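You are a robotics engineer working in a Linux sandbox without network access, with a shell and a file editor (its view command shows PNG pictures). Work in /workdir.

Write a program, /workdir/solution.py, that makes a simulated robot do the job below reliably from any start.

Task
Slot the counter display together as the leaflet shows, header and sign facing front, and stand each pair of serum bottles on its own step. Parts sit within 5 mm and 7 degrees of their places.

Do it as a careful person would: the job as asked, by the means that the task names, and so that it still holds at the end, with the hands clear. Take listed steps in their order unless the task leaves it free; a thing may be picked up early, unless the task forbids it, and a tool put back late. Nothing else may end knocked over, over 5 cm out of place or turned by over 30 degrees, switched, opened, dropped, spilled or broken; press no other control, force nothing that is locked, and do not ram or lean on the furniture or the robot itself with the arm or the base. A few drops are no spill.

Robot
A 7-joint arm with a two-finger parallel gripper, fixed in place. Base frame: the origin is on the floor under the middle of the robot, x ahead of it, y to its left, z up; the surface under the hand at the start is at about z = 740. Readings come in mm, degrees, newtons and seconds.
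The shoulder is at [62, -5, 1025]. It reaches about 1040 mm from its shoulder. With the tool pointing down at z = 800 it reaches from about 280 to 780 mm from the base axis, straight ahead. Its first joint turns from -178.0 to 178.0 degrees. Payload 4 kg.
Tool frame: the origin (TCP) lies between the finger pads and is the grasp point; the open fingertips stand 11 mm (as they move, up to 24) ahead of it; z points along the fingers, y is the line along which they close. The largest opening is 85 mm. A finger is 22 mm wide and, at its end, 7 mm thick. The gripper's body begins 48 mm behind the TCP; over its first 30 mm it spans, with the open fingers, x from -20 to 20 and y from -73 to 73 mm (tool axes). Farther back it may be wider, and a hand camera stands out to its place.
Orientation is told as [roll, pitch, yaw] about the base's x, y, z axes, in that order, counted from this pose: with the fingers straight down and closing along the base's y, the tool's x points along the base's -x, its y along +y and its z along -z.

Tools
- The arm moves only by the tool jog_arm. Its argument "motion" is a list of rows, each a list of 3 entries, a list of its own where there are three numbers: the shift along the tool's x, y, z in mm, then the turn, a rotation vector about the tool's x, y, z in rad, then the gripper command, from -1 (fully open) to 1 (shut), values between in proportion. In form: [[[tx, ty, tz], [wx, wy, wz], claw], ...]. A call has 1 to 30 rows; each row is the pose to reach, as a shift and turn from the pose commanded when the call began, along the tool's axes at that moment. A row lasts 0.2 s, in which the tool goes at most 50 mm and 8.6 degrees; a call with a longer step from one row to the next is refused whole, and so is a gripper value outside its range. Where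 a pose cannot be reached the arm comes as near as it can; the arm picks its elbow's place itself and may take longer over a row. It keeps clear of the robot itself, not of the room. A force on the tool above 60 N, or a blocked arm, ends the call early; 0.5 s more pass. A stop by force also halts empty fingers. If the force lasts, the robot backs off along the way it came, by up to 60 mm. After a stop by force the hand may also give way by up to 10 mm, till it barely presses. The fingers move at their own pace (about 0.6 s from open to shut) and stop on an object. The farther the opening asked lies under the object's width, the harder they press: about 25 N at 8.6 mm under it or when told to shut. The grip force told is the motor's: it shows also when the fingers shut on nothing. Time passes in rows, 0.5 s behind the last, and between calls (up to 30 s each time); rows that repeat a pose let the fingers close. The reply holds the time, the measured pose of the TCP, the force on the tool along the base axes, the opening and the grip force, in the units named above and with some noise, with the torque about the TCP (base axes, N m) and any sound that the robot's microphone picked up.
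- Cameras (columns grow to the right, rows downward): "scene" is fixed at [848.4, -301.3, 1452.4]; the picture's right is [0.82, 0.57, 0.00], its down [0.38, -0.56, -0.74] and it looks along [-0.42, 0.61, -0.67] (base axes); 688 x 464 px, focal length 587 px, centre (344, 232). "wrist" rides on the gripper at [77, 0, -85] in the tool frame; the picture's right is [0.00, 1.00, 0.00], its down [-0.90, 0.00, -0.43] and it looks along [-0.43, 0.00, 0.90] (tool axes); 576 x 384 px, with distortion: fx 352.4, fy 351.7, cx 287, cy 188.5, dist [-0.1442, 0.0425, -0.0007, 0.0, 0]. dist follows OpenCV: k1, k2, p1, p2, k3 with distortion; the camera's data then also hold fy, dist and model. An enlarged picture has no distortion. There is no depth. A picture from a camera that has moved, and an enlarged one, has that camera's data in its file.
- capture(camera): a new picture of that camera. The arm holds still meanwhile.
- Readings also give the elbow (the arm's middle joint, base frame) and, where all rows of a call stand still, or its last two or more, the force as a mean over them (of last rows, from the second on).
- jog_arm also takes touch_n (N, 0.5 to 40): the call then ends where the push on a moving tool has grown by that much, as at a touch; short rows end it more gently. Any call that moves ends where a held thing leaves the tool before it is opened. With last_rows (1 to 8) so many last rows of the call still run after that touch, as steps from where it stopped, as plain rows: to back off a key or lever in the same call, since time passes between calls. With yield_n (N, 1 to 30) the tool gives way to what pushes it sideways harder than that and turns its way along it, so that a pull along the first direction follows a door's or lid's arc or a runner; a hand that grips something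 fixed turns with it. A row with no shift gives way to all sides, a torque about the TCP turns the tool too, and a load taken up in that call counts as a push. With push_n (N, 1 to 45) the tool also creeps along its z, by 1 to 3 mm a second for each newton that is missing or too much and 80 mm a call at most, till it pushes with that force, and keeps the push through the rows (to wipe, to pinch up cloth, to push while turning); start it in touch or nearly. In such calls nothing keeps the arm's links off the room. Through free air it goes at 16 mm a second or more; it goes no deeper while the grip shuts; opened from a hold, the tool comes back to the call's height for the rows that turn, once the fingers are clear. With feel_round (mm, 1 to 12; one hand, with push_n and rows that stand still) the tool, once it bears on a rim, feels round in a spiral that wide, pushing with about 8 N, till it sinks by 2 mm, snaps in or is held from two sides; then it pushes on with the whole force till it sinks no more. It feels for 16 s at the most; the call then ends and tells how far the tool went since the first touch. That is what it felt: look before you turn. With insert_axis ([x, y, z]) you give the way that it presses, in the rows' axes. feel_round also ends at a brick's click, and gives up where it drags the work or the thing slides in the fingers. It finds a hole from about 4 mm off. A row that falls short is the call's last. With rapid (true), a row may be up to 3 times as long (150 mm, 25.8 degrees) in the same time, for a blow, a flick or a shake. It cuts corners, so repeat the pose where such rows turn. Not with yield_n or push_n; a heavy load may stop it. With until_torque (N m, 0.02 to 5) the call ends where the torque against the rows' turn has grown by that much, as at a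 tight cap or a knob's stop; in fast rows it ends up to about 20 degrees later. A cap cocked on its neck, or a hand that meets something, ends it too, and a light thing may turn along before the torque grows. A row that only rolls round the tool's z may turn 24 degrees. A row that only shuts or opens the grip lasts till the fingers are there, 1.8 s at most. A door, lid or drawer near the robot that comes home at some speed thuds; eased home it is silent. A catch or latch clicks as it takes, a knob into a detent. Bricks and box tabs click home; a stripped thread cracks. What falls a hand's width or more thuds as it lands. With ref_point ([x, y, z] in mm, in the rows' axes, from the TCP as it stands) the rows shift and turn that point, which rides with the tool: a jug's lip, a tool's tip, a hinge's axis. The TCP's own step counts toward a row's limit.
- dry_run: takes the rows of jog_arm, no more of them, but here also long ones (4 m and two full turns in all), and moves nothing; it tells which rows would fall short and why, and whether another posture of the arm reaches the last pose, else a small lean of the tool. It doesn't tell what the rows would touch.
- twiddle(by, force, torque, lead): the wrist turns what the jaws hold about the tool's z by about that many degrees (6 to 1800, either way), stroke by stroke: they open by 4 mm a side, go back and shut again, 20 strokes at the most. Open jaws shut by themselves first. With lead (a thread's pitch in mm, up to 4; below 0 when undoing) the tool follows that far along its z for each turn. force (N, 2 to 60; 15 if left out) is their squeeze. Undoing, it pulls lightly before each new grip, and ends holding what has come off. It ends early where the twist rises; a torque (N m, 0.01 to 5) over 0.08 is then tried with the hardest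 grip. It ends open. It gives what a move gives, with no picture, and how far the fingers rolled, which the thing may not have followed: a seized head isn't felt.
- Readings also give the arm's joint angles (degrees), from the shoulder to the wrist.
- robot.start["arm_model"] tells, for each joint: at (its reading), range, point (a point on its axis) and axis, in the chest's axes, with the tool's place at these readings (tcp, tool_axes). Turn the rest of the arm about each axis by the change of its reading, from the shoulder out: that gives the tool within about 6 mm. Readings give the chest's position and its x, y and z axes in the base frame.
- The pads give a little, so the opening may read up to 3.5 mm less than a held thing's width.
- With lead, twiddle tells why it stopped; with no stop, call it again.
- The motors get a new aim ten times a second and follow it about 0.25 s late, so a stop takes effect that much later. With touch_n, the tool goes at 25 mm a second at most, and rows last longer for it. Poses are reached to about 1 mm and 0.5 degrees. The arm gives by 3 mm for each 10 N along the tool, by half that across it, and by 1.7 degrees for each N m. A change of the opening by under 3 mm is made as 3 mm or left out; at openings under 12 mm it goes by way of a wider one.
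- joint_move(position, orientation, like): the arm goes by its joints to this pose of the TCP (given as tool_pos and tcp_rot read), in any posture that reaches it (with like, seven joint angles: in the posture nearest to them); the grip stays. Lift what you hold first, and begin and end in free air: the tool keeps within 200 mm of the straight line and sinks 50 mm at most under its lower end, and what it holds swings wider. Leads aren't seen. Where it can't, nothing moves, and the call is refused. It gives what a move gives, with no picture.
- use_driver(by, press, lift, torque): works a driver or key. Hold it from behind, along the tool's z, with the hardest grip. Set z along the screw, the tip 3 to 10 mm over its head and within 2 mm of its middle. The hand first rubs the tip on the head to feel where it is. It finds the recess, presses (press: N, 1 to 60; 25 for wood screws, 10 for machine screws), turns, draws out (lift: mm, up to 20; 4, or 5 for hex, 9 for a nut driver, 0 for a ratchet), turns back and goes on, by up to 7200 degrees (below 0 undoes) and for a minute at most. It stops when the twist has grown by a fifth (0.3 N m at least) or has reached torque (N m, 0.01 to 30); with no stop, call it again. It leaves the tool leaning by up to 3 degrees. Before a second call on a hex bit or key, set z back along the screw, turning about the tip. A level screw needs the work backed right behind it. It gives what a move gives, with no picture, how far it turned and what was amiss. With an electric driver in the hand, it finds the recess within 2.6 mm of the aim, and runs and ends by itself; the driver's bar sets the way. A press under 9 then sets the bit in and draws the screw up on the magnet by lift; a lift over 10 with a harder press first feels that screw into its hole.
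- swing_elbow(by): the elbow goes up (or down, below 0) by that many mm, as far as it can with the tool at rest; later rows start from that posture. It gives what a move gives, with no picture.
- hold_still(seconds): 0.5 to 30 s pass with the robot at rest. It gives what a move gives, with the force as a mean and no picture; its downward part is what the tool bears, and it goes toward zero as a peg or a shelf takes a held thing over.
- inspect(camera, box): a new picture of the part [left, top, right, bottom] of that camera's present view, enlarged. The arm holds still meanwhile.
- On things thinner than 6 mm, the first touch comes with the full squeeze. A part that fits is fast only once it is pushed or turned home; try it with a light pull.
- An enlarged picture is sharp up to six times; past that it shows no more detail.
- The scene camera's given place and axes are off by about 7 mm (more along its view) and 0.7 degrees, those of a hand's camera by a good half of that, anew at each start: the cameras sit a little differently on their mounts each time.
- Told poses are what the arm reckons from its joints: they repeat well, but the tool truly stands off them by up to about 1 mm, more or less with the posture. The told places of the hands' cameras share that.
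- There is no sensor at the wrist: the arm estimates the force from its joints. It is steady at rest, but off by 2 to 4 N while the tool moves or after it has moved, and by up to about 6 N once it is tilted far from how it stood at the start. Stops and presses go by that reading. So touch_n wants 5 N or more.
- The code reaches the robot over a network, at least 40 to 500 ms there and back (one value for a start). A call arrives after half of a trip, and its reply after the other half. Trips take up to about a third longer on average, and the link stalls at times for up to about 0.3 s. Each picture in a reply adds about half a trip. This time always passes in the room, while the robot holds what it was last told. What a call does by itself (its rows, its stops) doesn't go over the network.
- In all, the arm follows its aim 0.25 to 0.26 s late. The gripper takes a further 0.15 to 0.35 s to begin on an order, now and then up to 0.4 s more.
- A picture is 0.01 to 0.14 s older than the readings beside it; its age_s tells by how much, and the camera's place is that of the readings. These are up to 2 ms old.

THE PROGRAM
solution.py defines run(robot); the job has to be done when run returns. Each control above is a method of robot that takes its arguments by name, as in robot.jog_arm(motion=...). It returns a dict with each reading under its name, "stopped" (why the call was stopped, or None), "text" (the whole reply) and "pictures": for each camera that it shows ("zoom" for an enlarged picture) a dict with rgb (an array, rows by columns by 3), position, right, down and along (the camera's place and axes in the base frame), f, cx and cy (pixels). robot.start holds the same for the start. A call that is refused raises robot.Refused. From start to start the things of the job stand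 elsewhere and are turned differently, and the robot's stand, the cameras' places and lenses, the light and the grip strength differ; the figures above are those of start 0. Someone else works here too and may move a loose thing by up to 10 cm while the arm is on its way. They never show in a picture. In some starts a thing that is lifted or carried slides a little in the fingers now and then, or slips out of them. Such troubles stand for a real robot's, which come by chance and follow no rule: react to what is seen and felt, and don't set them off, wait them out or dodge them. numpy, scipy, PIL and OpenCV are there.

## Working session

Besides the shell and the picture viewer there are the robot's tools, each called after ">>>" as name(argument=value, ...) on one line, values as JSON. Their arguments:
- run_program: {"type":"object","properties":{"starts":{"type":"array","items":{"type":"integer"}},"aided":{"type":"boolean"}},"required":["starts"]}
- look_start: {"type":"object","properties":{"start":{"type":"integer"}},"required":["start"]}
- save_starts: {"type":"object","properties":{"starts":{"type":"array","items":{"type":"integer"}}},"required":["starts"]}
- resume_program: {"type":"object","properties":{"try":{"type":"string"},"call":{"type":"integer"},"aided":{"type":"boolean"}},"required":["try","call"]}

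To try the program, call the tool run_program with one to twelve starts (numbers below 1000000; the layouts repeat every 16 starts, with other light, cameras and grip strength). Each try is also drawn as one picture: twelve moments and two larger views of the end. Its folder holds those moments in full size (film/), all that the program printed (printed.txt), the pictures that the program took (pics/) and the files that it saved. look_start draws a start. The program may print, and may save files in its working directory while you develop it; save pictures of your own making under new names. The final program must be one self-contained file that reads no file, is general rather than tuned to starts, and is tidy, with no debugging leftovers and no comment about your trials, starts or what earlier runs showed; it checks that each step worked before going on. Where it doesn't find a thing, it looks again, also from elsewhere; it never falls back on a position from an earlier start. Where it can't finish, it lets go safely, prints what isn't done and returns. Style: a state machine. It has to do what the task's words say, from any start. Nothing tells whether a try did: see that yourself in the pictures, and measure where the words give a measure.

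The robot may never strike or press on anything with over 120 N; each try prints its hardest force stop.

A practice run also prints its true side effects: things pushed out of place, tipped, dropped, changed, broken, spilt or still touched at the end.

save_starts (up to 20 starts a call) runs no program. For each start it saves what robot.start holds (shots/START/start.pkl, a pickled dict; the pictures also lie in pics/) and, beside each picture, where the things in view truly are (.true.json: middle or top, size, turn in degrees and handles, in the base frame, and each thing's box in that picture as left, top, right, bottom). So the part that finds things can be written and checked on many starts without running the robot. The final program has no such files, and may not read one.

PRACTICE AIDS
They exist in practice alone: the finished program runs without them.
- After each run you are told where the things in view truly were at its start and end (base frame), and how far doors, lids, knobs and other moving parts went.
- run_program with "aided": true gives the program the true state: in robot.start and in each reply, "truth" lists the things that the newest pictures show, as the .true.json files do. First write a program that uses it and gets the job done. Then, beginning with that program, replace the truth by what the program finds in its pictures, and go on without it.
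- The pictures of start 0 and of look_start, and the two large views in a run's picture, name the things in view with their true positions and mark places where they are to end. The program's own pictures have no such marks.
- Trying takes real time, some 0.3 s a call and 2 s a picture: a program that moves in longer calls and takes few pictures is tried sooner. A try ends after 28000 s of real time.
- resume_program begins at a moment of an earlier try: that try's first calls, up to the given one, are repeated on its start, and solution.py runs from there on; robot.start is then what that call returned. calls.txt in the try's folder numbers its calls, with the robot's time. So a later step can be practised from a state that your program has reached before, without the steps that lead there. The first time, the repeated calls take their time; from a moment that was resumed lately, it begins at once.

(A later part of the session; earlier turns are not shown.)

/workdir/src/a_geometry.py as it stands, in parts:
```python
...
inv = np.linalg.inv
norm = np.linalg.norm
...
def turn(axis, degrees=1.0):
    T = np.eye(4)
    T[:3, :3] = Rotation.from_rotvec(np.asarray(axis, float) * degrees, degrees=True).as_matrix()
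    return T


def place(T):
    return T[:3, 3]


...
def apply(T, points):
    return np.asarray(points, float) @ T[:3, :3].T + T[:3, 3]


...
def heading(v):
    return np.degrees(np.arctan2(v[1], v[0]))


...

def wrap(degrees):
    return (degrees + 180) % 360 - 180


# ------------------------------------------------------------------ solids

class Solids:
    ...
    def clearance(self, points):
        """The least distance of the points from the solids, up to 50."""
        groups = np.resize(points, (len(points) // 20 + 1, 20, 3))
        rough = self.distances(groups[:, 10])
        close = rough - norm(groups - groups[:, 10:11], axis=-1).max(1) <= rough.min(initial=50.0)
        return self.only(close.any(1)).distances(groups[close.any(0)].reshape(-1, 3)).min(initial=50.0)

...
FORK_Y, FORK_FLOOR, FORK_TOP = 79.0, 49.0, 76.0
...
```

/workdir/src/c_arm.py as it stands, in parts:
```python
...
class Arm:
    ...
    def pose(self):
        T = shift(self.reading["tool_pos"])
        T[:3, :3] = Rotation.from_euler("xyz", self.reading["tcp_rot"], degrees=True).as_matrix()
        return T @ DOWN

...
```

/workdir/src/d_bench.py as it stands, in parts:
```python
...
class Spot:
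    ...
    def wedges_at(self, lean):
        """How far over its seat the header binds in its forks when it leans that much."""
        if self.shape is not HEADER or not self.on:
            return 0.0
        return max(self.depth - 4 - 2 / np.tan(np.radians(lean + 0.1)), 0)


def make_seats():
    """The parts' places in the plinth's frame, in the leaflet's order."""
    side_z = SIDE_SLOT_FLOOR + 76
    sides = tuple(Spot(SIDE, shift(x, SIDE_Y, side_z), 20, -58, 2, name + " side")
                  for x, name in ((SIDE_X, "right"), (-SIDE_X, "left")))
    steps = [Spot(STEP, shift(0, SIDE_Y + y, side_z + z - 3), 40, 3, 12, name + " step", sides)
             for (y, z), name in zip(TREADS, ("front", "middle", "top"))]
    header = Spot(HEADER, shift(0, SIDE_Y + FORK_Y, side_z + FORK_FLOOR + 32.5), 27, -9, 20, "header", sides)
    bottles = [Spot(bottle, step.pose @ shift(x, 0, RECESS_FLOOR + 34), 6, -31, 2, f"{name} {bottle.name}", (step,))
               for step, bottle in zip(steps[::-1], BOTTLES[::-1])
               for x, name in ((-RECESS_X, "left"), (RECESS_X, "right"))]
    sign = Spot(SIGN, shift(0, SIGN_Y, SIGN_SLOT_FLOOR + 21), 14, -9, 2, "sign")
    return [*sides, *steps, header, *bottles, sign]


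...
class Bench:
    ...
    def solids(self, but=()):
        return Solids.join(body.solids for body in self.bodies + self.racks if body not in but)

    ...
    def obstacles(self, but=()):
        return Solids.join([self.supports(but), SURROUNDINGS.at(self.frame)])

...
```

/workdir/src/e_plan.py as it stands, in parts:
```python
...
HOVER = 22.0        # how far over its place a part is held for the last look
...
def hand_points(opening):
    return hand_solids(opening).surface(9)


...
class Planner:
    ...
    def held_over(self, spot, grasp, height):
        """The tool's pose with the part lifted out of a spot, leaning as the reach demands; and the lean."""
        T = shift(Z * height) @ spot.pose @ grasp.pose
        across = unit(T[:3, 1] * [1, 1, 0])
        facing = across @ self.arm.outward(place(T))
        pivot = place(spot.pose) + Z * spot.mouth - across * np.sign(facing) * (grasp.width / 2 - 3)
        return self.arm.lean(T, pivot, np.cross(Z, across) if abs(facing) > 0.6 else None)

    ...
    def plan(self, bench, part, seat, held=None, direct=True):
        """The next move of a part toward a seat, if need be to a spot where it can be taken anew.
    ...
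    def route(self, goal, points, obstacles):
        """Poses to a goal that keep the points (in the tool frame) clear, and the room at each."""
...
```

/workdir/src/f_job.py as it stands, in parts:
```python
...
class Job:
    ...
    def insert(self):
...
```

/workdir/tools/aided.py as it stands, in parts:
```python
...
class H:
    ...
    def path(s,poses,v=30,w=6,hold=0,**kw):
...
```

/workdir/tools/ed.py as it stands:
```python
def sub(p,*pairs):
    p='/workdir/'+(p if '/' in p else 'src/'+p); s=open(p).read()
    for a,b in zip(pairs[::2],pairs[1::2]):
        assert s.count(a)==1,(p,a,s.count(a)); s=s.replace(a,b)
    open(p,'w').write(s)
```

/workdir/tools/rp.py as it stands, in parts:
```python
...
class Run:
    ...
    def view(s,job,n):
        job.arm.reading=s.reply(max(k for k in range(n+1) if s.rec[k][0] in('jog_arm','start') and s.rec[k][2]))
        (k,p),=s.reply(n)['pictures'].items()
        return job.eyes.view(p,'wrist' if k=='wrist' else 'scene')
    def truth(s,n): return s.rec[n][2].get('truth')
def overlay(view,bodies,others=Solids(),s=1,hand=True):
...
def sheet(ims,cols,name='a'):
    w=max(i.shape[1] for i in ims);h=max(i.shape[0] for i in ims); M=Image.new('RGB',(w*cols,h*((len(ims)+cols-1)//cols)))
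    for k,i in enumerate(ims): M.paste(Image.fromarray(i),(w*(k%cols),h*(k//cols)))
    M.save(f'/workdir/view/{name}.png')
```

```bash
cd /workdir && PYTHONPATH=tools:$PYTHONPATH python - <<'E'
from ed import sub
sub('d_bench.py','return max(self.depth - 4 - 2 / np.tan(np.radians(lean + 0.1)), 0)','return max(FORK_TOP - FORK_FLOOR - 4 - 2 / np.tan(np.radians(lean + 0.1)), 0)',
'side_z + FORK_FLOOR + 32.5), 27, -9, 20, "header", sides)','side_z + FORK_FLOOR + 32.5), 47, -9, 21, "header", sides)')
sub('a_geometry.py','''

def wrap(degrees):
    return (degrees + 180) % 360 - 180
''','')
E
cat > tools/audit_routes.py <<'E'
"""Least room on carry routes away from their ends."""
import sys; sys.path.insert(0,'/workdir/tools')
from rp import *
from multiprocessing import Pool
def one(d):
    r=Run(d); out=[]
    for call,st,_ in r.snaps:
        if st!='carry': continue
        job=r.job(call,'carry'); b=job.bench; t=job.plan.target
        if not job.held: continue
        if t.name=='header': t.depth=47
        hp=hand_points(round(job.arm.width)); pp=apply(inv(job.held.pose),job.plan.part.shape.points); ob=b.obstacles()
        goal=job.planner.held_over(t,job.held,t.depth+HOVER)[0]
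        poses,rooms=job.planner.route(goal,np.r_[hp,pp],ob)
        far=np.array([[norm((apply(T,pp)-apply(e,pp))[:,:2],axis=1).max() for T in poses] for e in (job.arm.pose,goal)]).min(0)
        k=np.argmin(np.where(far>25,rooms,99))
        out.append((d,call,job.plan.part.shape.name.split()[-1]+('' if t.name else '*'),rooms[-1],rooms[k] if far[k]>25 else 50,k,len(poses),ob.clearance(apply(poses[k],hp))))
    return out
if __name__=='__main__':
    ds=[os.path.basename(d) for p in sys.argv[1].split(',') for d in sorted(glob.glob(f'/workdir/runs/{p}_*'))]
    rows=sum(Pool(2).map(one,ds,1),[])
    for nm in sorted({r[2] for r in rows}):
        R=[r for r in rows if r[2]==nm]
        print(nm.ljust(8),len(R),'end',np.percentile([r[3] for r in R],[0,10,50]),'way',np.percentile([r[4] for r in R],[0,10,50]))
        for r in sorted(R,key=lambda r:r[4])[:3]:
            if r[4]<14: print('     ',r[0],r[1],'end %.0f way %.0f at %d/%d hand %.0f'%r[3:])
E
PYTHONPATH=tools:$PYTHONPATH python tools/audit_routes.py 040,041
```

```text
bottle   138 end [15.36 16.43 17.94] way [30.29 38.35 41.83]
header   31 end [17.09 19.26 20.65] way [20.2  24.02 40.23]
header*  9 end [23. 23. 23.] way [28.89 30.47 40.78]
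side     48 end [16.63 21.81 22.13] way [23.24 27.74 34.04]
sign     27 end [7.82 8.43 9.21] way [14.05 23.26 26.25]
sign*    4 end [23.04 23.04 23.04] way [22.57 22.73 23.13]
step     86 end [2.83 4.29 5.23] way [20.51 24.53 26.27]
step*    10 end [13.99 15.86 19.33] way [20.77 21.02 40.78]
```

```bash
cd /workdir && PYTHONPATH=tools:$PYTHONPATH python - <<'E'
from ed import sub
sub('d_bench.py','side_z + z - 3), 40, 3, 12, name + " step", sides)','side_z + z - 3), 52, 3, 12.5, name + " step", sides)')
E
cat > /tmp/s13.py <<'E'
from rp import *
r=Run('041_start346'); ims=[]
print([(s[0],s[1]) for s in r.snaps if 196<s[0]<290 and s[1] in('aim',)])
bt=[t for t in r.truth(0) or r.truth(5) if 'side' in t['name']]; print([(t['centre'],t['yaw']) for t in bt])
for s in r.snaps:
    if s[1]=='insert' and 196<s[0]<290:
        j=r.job(s[0],'insert'); T=r.truth(s[0]); bd=[t for t in T if 'board' in t['name']]; h=[t for t in T if 'header' in t['name']][0]
        R=turn(Z,45)[:3,:3]; rk=j.plan.target.base
        print(s[0],'rack',R@place(rk.pose),'%.2f'%heading(rk.pose[:3,0]),'board',[(R@t['centre'],t['yaw']) for t in bd],'probe',j.probes[0],'hdr est-true',R@(place(j.plan.part.pose)-h['centre']))
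print([R@t['centre'] for t in bt],[R@t['centre'] for n in range(1,20) for t in r.truth(n) or [] if 'board' in t['name']][:1])
for a in ([s[0] for s in r.snaps if 196<s[0] and s[1]=='aim'][k] for k in (0,4)):
    job=r.job(a,'aim'); views=[r.view(job,a+1),r.view(job,a+2)]; j2=r.job(a+2,'insert')
    ims+=[overlay(v,[j2.plan.target.base,j2.plan.part],j2.bench.solids([j2.plan.target.base])) for v in views]
sheet(ims,2)
E
PYTHONPATH=tools:$PYTHONPATH python /tmp/s13.py | cut -c1-200
```

```text
[(200, 'aim'), (209, 'aim'), (218, 'aim'), (227, 'aim'), (236, 'aim'), (245, 'aim'), (254, 'aim'), (263, 'aim'), (273, 'aim'), (282, 'aim'), (285, 'aim')]
[([454.0, 468.0, 824.0], -45.0), ([412.0, 511.0, 824.0], -45.0)]
202 rack [-10.92 653.03 753.84] -135.05 board [(array([156.27, 692.26, 750.  ]), -45.0)] probe (0, 0) hdr est-true [-1.52  1.68 -0.53]
211 rack [-10.92 653.03 753.84] -135.05 board [(array([156.27, 692.26, 750.  ]), -45.0)] probe (0, 0) hdr est-true [0.1  0.89 0.38]
220 rack [-10.92 653.03 753.84] -135.05 board [(array([156.27, 692.26, 750.  ]), -45.0)] probe (1.2, 1.2) hdr est-true [-0.07  1.29 -0.13]
229 rack [-10.92 653.03 753.84] -135.05 board [(array([156.27, 692.26, 750.  ]), -45.0)] probe (-1.2, -1.2) hdr est-true [ 0.18  0.82 -0.65]
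238 rack [-10.92 653.03 753.84] -135.05 board [(array([156.27, 692.26, 750.  ]), -45.0)] probe (1.2, -1.2) hdr est-true [-0.32  0.35 -1.76]
247 rack [-10.92 653.03 753.84] -135.05 board [(array([156.27, 692.26, 750.  ]), -45.0)] probe (-1.2, 1.2) hdr est-true [-0.31  0.41 -0.56]
256 rack [-10.92 653.03 753.84] -135.05 board [(array([156.27, 692.26, 750.  ]), -45.0)] probe (2.4, 2.4) hdr est-true [-0.62  0.61 -1.48]
265 rack [-10.92 653.03 753.84] -135.05 board [(array([156.27, 692.26, 750.  ]), -45.0)] probe (-2.4, -2.4) hdr est-true [ 0.08  0.69 -0.99]
275 rack [-70.64 653.08 753.84] -134.90 board [(array([156.27, 692.26, 750.  ]), -45.0)] probe (0, 0) hdr est-true [-0.37  1.19 -0.69]
287 rack [-63.27 647.79 754.41] -134.79 board [(array([156.27, 692.26, 750.  ]), -45.0)] probe (0, 0) hdr est-true [-0.51  1.15  0.42]
[array([ -9.9 , 651.95, 824.  ]), array([-70.  , 652.66, 824.  ])] [array([149.91, 697.21, 750.  ])]
```

```bash
cd /workdir && wc -l src/*.py && ls tools && ls | head -30 && ls runs 2>/dev/null | tail -5
```

```text
   421 src/a_geometry.py
   411 src/b_vision.py
   204 src/c_arm.py
   420 src/d_bench.py
   282 src/e_plan.py
   479 src/f_job.py
  2217 total
aided.py
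anom.py
audit_routes.py
base.py
bench_hand.py
bench_rest.py
bench_survey.py
build.py
cal0.py
col.py
collect.py
dev.py
devhook.py
ed.py
jumps.py
lg.py
log.txt
mont.py
plantest.py
r1.py
recs.py
rp.py
seatstats.py
setup2.py
t1.py
tab.py
vt.py
wristtest.py
x0.npy
pics
runs
shots
solution.py
src
src_v1
start0
tools
view
041_start328
041_start329
041_start330
041_start346
041_start362
```

```bash
cd /workdir && cat src/f_job.py
```

```text
from e_plan import *


# ------------------------------------------------------------------ the job

BY_FACES = (3, 0.8, 8, 0.5, 8, 0.5)     # how a part may sit off in the fingers, along the tool's axes
BY_EDGES = (4, 1.2, 4, 3, 8, 3)
COCKED = (6, 3, 8, 6, 8, 6)
TOUCH = 9.0                             # N
# Where the camera looks (in the plinth's frame) and how the hand is turned: yaw, lean, side tilt.
LOOKOUTS = [((-20, -40), 0, 15, 5), ((-250, -30), 0, 25, 10), ((-190, -20), -90, 35, 0),
            ((0, -40), -90, 10, 0), ((180, -40), -90, 25, 0), ((200, -40), -180, 15, -10),
            ((-40, -40), -180, 20, 0)]
# Where to try a part, round the measured place, when it doesn't go in.
PROBES = [(0, 0), (0, 0), (1.2, 1.2), (-1.2, -1.2), (1.2, -1.2), (-1.2, 1.2), (2.4, 2.4), (-2.4, -2.4)]
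MOST_PICKS, MOST_SEARCHES = 10, 16


class State(Enum):
    SURVEY = auto()     # find the plinth and every part
    CHOOSE = auto()     # take the next empty seat, and a part and a grasp for it
    APPROACH = auto()   # go to the part and look whether it is still there
    GRASP = auto()
    LIFT = auto()
    CARRY = auto()
    AIM = auto()        # measure the part in the hand and its place
    INSERT = auto()
    RELEASE = auto()
    VERIFY = auto()
    RECOVER = auto()    # a move was stopped
    SEARCH = auto()     # something isn't where it was thought to be
    REVIEW = auto()     # look the finished display over
    STOP = auto()


class Interrupted(Exception):
    """A move was stopped before its end."""


class Stuck(Exception):
    """The job can't go on."""


class Job:
    def __init__(self, robot):
        self.robot = robot
        self.arm = Arm(robot)
        self.eyes = Eyes(self.arm)
        self.planner = Planner(self.arm)
        self.bench = self.seat = self.plan = None
        self.held = None            # the Grasp of the part in the hand, as last measured
        self.done = {}              # the part in each filled seat
        self.probes = []
        self.clues = []             # the pictures that showed a part not to be at its place
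        self.in_doubt = False       # whether the display may not be as it is thought to be
        self.counts = Counter()
        self.state = State.SURVEY

    def run(self):
        try:
            while self.state is not State.STOP:
                try:
                    self.state = getattr(self, self.state.name.lower())()
                except (Interrupted, self.robot.Refused):
                    self.count("stopped moves", 12)
                    self.state = State.RECOVER
        except Stuck as reason:
            print("Stopped:", reason)
        self.finish()

    def count(self, what, most):
        self.counts[what] += 1
        if self.counts[what] > most:
            raise Stuck("too many " + what)

    # -------------------------------------------------------------- moving and looking

    def move(self, poses, speed=1.0, **options):
        if not self.arm.follow(poses, speed, **options):
            miss = offset(self.arm.pose, poses[-1])
            if self.held and not self.holding():
                raise Interrupted
            if norm(miss[:3]) > 4 or norm(miss[3:]) > 2:
                self.planner.mishaps.append(poses[-1])
                raise Interrupted

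    def holding(self):
        return abs(self.arm.width - self.held.width) < max(2.5, 0.15 * self.held.width)

    def travel(self, goal):
        points = hand_points(round(self.arm.width))
        if self.held:
            points = np.r_[points, apply(inv(self.held.pose), self.plan.part.shape.points)]
        if self.bench:
            obstacles = self.bench.obstacles()
        else:
            obstacles = Solids.box((-1500, 1500), (-1500, 1500), (0, BOARD_LEVEL + 170))
        poses, rooms = self.planner.route(goal, points, obstacles)
        self.move(poses, np.clip(rooms / 35, 0.3, 0.8 if self.held else 1))

    def viewpoint(self, frame, lookout, distance=420):
        (x, y), yaw, lean, tilt = lookout
        attitude = frame @ turn(X, lean) @ turn(Y, tilt) @ turn(Z, yaw) @ DOWN
        return self.arm.lean(self.eyes.facing(apply(frame, (x, y, 20)), attitude, distance), slack=10)[0]

    def look_from(self, frame, lookout):
        self.travel(self.viewpoint(frame, lookout))
        return self.eyes.look("wrist")

    def facing_robot(self, point):
        """A frame on the board at this point whose y leads away from the robot."""
        return shift(*point[:2], BOARD_LEVEL) @ turn(Z, heading(self.arm.outward(point)) - 90)

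    def board_zooms(self):
        return [self.eyes.zoom(apply(self.bench.frame, Solids.box(xs, (-200, 120), (0, 100)).surface(400)))
                for xs in ((-400, 60), (-110, 400))]

    def close_views(self, part):
        """A picture from the wrist, and an enlarged one of the part and what it stands on."""
        points = part.points
        if self.bench.solids([part]).clearance(points) < 50 and part.shape is not STEP:
            points = np.r_[points, place(part.pose) + np.eye(3) * 70, place(part.pose) - np.eye(3) * 70]
        return [self.eyes.look("wrist"), self.eyes.zoom(points)]

    def confirm(self, part, freedom):
        """Measures a resting part from close by; forgets its place if it isn't there."""
        views = self.close_views(part)
        starts = [(part.pose, FAR[1:])]
        if part.shape in RACKS:
            foot, along = part.points[part.points[:, 2].argmin()], np.cross(part.pose[:3, :3] @ part.shape.normal, Z)
            starts += [(turned_about(foot, along, lean) @ part.pose, NEAR) for lean in (-3, 0, 3)]
        others = self.bench.solids([part])
        fits = [fit_one(part.shape, pose, views, freedom, others, reaches) for pose, reaches in starts]
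        part.pose = max(fits, key=lambda fit: fit.merit).pose
        if convincing(part.shape, self.bench.follow_up(views, [Play([part], freedom, reach=2)])[part]):
            return True
        self.bench.lose(part)
        self.clues = views
        return False

    def find_in_hand(self, part, views, freedom):
        """The pose of the held part, which may have slid or swung between the fingers."""
        tool, others = self.arm.pose, self.bench.solids()
        pads = Z * (tip_reach(self.held.width) - 12)

        def slipped(across, slides, swings, tilts=(0,)):
            return np.array([tool @ shift(x, 0, z) @ turned_about(pads, (tilt, swing, 0)) @ inv(self.held.pose)
                             for x, z, swing, tilt in product(across, slides, swings, tilts)])

        def fitted(poses):
            return [fit_one(part.shape, pose, views, freedom, others, FAR[2:], tool) for pose in poses]

        def likelihood(fit):
            slip = offset(part.pose, fit.pose)
            return fit.merit - 0.003 * fit.seen * min(norm(slip[:3]) + norm(slip[3:]), 20)

        if freedom is COCKED:
            fits = fitted(slipped([0], (0, 6), range(-16, 17, 4), range(-10, 11, 5)))
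        else:
            fits = fitted(slipped([0], (0, 6, 12), (0, 6, -6, 13, -13)))
        if max(fits, key=likelihood).support < part.shape.proof + 0.1:
            poses = slipped(range(-70, 71, 5), range(-30, 61, 5), range(-90, 91, 6))
            poses = poses[part.shape.solids.distances(inv(poses)[:, :3] @ tool @ np.r_[pads, 1]).min(0) < 12]
            fits += fitted(poses[np.argsort(-colour_scores(part.shape, poses, views, 3))[:100:5]])
        return max(fits, key=likelihood).pose

    # -------------------------------------------------------------- the states

    def survey(self):
        self.arm.grip(85)
        scene = self.eyes.first["scene"].pose
        middle = place(scene) + scene[:3, 2] * (BOARD_LEVEL - place(scene)[2]) / scene[2, 2]
        for swing in (0, 25, -25, 50, -50):
            frame = self.facing_robot(apply(turned_about(self.arm.shoulder, Z, swing), middle))
            overhead = self.viewpoint(frame, ((0, 0), -45, 20, 0), 480)
            rise = np.clip(place(overhead)[2] - place(self.arm.pose)[2], 0, 150)
            self.arm.follow([self.arm.lean(shift(Z * rise) @ self.arm.pose)[0]])
            self.arm.unwind(overhead)
            first = self.eyes.look("wrist")
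            first.camera.balance(first.brightest(), BRIGHTEST_RGB)
            rough = find_plinth(first)
            if rough is None:
                rough = find_plinth(self.eyes.look("scene"))
            if rough is None:
                continue
            frame = levelled(rough, BOARD_LEVEL)
            if frame[:3, 1] @ self.arm.outward(place(frame)) < 0:
                frame = frame @ HALF_TURN
            self.bench = take_stock([first] + [self.look_from(frame, lookout) for lookout in LOOKOUTS], rough)
            if self.bench:
                correct_scene_camera(self.bench, self.board_zooms())
                return State.CHOOSE
        raise Stuck("the plinth wasn't found")

    def tick_off(self):
        """Notes which seats are filled.

        A side has to stand straight before it takes the steps. A part that has passed before,
        or has been put in anew, gets the benefit of the cameras' error.
        """
        for seat in reversed(SEATS):
            benefit = min(self.counts[seat], 3) / 2 + (self.done.pop(seat, None) is not None)
            if any(seat in other.on for other in self.done):
                limits = LOOSELY
            else:
                limits = 4 + benefit, (2.5 if seat.shape is SIDE else 5) + benefit
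            if self.bench.occupant(seat, *limits):
                self.done[seat] = self.bench.occupant(seat, *limits)

    def choose(self):
        bench = self.bench
        self.tick_off()
        empty = [seat for seat in SEATS if seat not in self.done]
        if not empty:
            return State.REVIEW
        loose = [part for part in bench.parts if part not in self.done.values()]
        strays = [part for part in loose if bench.over_plinth(part)]
        strays.sort(key=lambda part: -place(part.pose)[2])
        due = [part for part in loose if part.shape is empty[0].shape and part not in strays]
        due.sort(key=lambda part: (bench.at_home(part), norm(place(part.pose) - self.arm.shoulder)))
        wanted = Solids.join(part.solids for part in strays + due)
        beside = [part for part in loose if part not in strays + due and wanted.clearance(part.points) < 45]
        beside.sort(key=lambda part: wanted.clearance(part.points))
        for part in strays + due + beside:
            seats = [seat for seat in empty if seat.shape is part.shape]
            own = [seat for seat in seats if bench.occupant(seat, *LOOSELY) is part
                   and all(bench.occupant(below, *LOOSELY) for below in seat.on)]
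            self.seat = (own + seats)[0]
            self.plan = self.planner.plan(bench, part, self.seat, direct=self.seat in (empty[0], *own))
            if self.plan:
                return State.APPROACH
        self.count(f"looks for a way to take the {empty[0].name}", 3)
        return State.SEARCH

    def approach(self):
        plan, part = self.plan, self.plan.part
        self.count(f"tries at the {self.seat.name}", 2 * MOST_PICKS)
        self.arm.raise_elbow()
        self.arm.grip(plan.grasp.opening)
        self.travel(self.planner.before(self.planner.held_over(plan.source, plan.grasp, 0)[0]))
        before = part.pose
        tilt = 1.5 if part.shape in RACKS else 0.3
        if not self.confirm(part, (5, 5, 0.7, tilt, tilt, 4) if self.bench.at_home(part) else (5, 5, 2, 2, 2, 4)):
            return State.SEARCH
        if norm(place(part.pose) - place(before)) > 8 or norm(offset(before, part.pose)[3:]) > 8:
            return State.CHOOSE
        plan.source.pose = part.pose @ inv(before) @ plan.source.pose
        return State.GRASP

    def grasp(self):
        plan, arm = self.plan, self.arm
        self.count(f"grasps of the {self.seat.name}", MOST_PICKS)
        T = self.planner.held_over(plan.source, plan.grasp, 0)[0]
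        if self.scoop() if plan.grasp.scoop else self.reach_in(T):
            arm.grip(0)
            self.held = replace(plan.grasp, cost=0)
            if self.holding():
                return State.LIFT
            self.held = None
            arm.grip(plan.grasp.opening)
        self.planner.mishaps.append(T)
        self.move([self.planner.before(arm.pose)], 0.5)
        return State.SEARCH

    def reach_in(self, T):
        """Takes the open fingers to a grasp; False if they meet something or the part isn't between them."""
        arm, part, skims = self.arm, self.plan.part, self.plan.grasp.skims
        near = arm.lean(shift(Z * SKIM) @ T if skims else T @ shift(0, 0, -4))[0]
        self.move([self.planner.before(T), between(self.planner.before(T), near, 0.2)], 0.4)
        arm.follow([near], 0.3, touch_n=2 * TOUCH)
        if norm(place(arm.pose) - place(near)) > 4:
            return False
        arm.settle(near)
        fit = fit_one(part.shape, part.pose, [self.eyes.look("wrist")], (2,) * 6, self.bench.solids([part]))
        if fit.seen > 100 and fit.least < 0.25 * part.shape.proof:
            return False
        if skims:
            self.skim(T)
        else:
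            arm.follow([T], 0.3)
        return True

    def skim(self, T):
        """Feels for the top beside a flat part and sets the fingertips so that they close just over it."""
        arm, grasp = self.arm, self.plan.grasp
        advance = (tip_reach(grasp.width) - tip_reach(grasp.opening)) * -T[2, 2]
        arm.follow([shift(0, 0, -advance - 7) @ T], 0.05, touch_n=TOUCH)
        height = place(arm.pose)[2] + advance + 0.6 - place(T)[2]
        arm.follow([shift(0, 0, height + 3) @ T], 0.2)
        arm.settle(shift(0, 0, height) @ T)

    def scoop(self):
        """Pinches a lying plate by its edge and raises it till it lies along the fingers; False if that fails."""
        arm, way = self.arm, scooping(self.plan.part, self.plan.grasp)
        self.travel(self.planner.before(way[0]))
        arm.follow(way[:1], 0.3, touch_n=TOUCH)
        if norm(place(arm.pose) - place(way[0])) > 4:
            return False
        arm.settle(way[0])
        arm.follow(way[1:2], 0.1)
        arm.grip(0)
        return arm.width > self.plan.grasp.width - 2 and arm.follow(way[2:], 0.12)

    def column(self, spot, start, end):
        """Poses that take the held part from one height over a spot to another."""
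        heights = np.linspace(start, end, int(abs(end - start) / 4) + 2)[1:]
        return [self.planner.held_over(spot, self.held, height)[0] for height in heights]

    def lift(self):
        spot, turns = self.plan.source, self.bench.unhooking(self.plan.part)
        self.bench.lose(self.plan.part)
        self.probes = list(PROBES)
        if turns:
            self.move([self.arm.lean(T @ self.arm.pose)[0] for T in turns], 0.15)
            spot = replace(spot, pose=turns[-1] @ spot.pose, depth=25)
        self.move(self.column(spot, 0, spot.depth + 4), 0.15)
        return State.CARRY

    def carry(self):
        target = self.plan.target
        self.travel(self.planner.held_over(target, self.held, target.depth + HOVER)[0])
        return State.AIM

    def aim(self):
        bench, part, target, tool = self.bench, self.plan.part, self.plan.target, self.arm.pose
        if not self.holding():
            raise Interrupted
        part.pose = tool @ inv(self.held.pose)
        views = self.close_views(part)
        by_edges = part.shape in RACKS and self.held.width > part.shape.thickness
        cocked = self.held.scoop or self.arm.width > self.held.width + 0.6
        freedom = COCKED if cocked else BY_EDGES if by_edges else BY_FACES
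        part.pose = self.find_in_hand(part, views, freedom)
        base = target.base or bench.plinth
        on_base = inv(base.pose) @ target.pose
        plays = [Play([part], freedom, tool, 2)] + [Play([base], (4, 4, 1, 0.05, 0.05, 1))] * (base in bench.racks)
        display = bench.follow_up(views, plays)[bench.plinth]
        self.held = replace(self.held, pose=inv(part.pose) @ tool)
        if target.base is bench.plinth and display.seen > 300 and not convincing(PLINTH, display):
            self.count("looks for the plinth", 5)
            if not bench.relocate([self.look_from(bench.frame, LOOKOUTS[3]), *self.board_zooms()]):
                self.in_doubt = True
                return self.replan()
        if target.name:
            target.pose = nearest_twin(part.shape, bench.goal(self.seat).pose, target.pose)
        elif target.base:
            target.pose = base.pose @ on_base
        hover, _ = self.planner.held_over(target, self.held, target.depth + HOVER)
        if self.planner.access(target, self.held, self.held.release, bench.obstacles())[1] is None:
            return self.replan()
        if norm(offset(self.arm.pose, hover)[3:]) > 4 or norm((place(hover) - place(self.arm.pose))[:2]) > 8:
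            self.count(f"corrections of the {self.seat.name}", 2 * MOST_PICKS)
            return State.CARRY
        return State.INSERT

    def replan(self, direct=False):
        """Finds a spot to set the held part down at, so that it can be taken anew; with direct, or its seat."""
        self.count("changes of plan", 16)
        plan = self.planner.plan(self.bench, self.plan.part, self.seat, self.held, direct)
        if not plan:
            raise Stuck(f"no way to put the {self.plan.part.shape.name} down")
        self.plan, self.probes = plan, list(PROBES)
        return State.CARRY

    def insert(self):
        arm, target = self.arm, self.plan.target
        spot = replace(target, pose=shift(self.bench.frame[:3, :2] @ self.probes.pop(0)) @ target.pose)
        entry = self.column(spot, spot.depth + HOVER, spot.depth + 3)
        self.move(entry, 0.3)
        arm.settle(entry[-1])
        seated, lean = self.planner.held_over(spot, self.held, 0)
        bottom, wedged = place(seated)[2], spot.wedges_at(lean)
        left = spot.depth + 3
        for _ in range(4):
            through = arm.follow(self.column(spot, left, -2.5 if self.held.sure else -9), 0.12, touch_n=TOUCH)
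            left, before = place(arm.pose)[2] - bottom, left
            if not self.holding():
                raise Interrupted
            if left < (2.4 + 1.2 * wedged if target.base else 8):
                return State.RELEASE
            if through or before - left < 1:
                break
        self.move(self.column(spot, left, spot.depth + HOVER), 0.25)
        if self.probes:
            return State.AIM
        self.bench.refusals.add((target.base, target.shape))
        self.in_doubt = True
        return self.replan()

    def straighten(self):
        """Pushes leaning sides upright with the part that has just been set on them."""
        bench, target = self.bench, self.plan.target
        across = bench.plinth.pose[:3, 0]
        back = across * (across @ (place(bench.seat_pose(self.seat)) - place(target.pose)))
        if norm(back) > 2.5:
            self.arm.follow([shift(back) @ self.arm.pose], 0.05, touch_n=TOUCH)
            target.pose = shift(back) @ target.pose
            for seat in SEATS:
                part = bench.occupant(seat, *LOOSELY)
                if part:
                    part.pose = nearest_twin(part.shape, bench.seat_pose(seat), part.pose)

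    def release(self):
        arm, part = self.arm, self.plan.part
        if self.plan.target.on and not part.shape.round:
            self.straighten()
        self.counts[self.seat] += bool(self.plan.target.name)
        held, self.held = self.held, None
        part.pose = self.plan.target.pose
        self.bench.parts.append(part)
        arm.grip(held.release)
        self.move([self.planner.before(arm.pose)], 0.4, rest=6)
        return State.VERIFY

    def verify(self):
        there = self.confirm(self.plan.part, (3, 3, 3, 4, 4, 2))
        return State.CHOOSE if there and not self.in_doubt else State.SEARCH

    def recover(self):
        arm = self.arm
        arm.follow([arm.pose], rest=2)
        strained = arm.strained
        if self.held and not self.holding():
            self.held = None
            self.bench.traces[self.plan.part.shape].append(self.plan.target.pose)
        arm.follow([arm.lean(shift(0, 0, 30) @ arm.pose)[0]], 0.3, touch_n=2 * TOUCH)
        arm.raise_elbow()
        if self.bench is None:
            return State.SURVEY
        if strained:
            aloft = self.viewpoint(self.bench.frame, LOOKOUTS[3], 500)
            arm.follow([arm.lean(shift(Z * (place(aloft) - place(arm.pose))) @ arm.pose)[0]], 0.5)
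            arm.unwind(aloft)
        return self.replan(direct=bool(self.plan.target.name)) if self.held else State.SEARCH

    def search(self):
        self.count("searches", MOST_SEARCHES)
        bench = self.bench
        focus = apply(inv(bench.frame), place(self.arm.pose))[:2]
        views, self.clues, self.in_doubt = self.clues, [], False
        for count, lookout in enumerate(sorted(LOOKOUTS, key=lambda lookout: norm(lookout[0] - focus)), 1):
            self.travel(self.viewpoint(bench.frame, lookout))
            if count == 1:
                self.arm.grip(85)
            views.append(self.eyes.look("wrist"))
            if count == 3 and bench.recount(views + self.board_zooms(), 0.35):
                return State.CHOOSE
        bench.recount(views + self.board_zooms())
        return State.CHOOSE

    def review(self):
        self.arm.grip(30)
        views = [self.look_from(self.bench.frame, LOOKOUTS[k]) for k in (0, 6)]
        self.bench.recount(views + [self.eyes.zoom(np.concatenate([body.points for body in self.bench.mounted()]))])
        self.tick_off()
        if len(self.done) == len(SEATS):
            return State.STOP
        self.count("reviews", 3)
        return State.CHOOSE

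    def finish(self):
        """Sets down what the hand still holds, takes the hand clear and tells what isn't done."""
        arm = self.arm
        try:
            if self.held and self.holding():
                arm.follow([arm.lean(shift(0, 0, -300) @ arm.pose)[0]], 0.3, touch_n=TOUCH)
                arm.grip(self.held.release)
                arm.follow([self.planner.before(arm.pose)], 0.4)
            self.held = None
            if self.bench and place(arm.pose)[2] < self.bench.level + 260:
                self.look_from(self.bench.frame, LOOKOUTS[3])
        except (Interrupted, self.robot.Refused):
            print("The hand couldn't be taken clear.")
        undone = [seat.name for seat in SEATS if not (self.bench and self.bench.occupant(seat, 5, 7))]
        print("Not done: " + ", ".join(undone) if undone else "The display stands complete.")


def run(robot):
    Job(robot).run()
```

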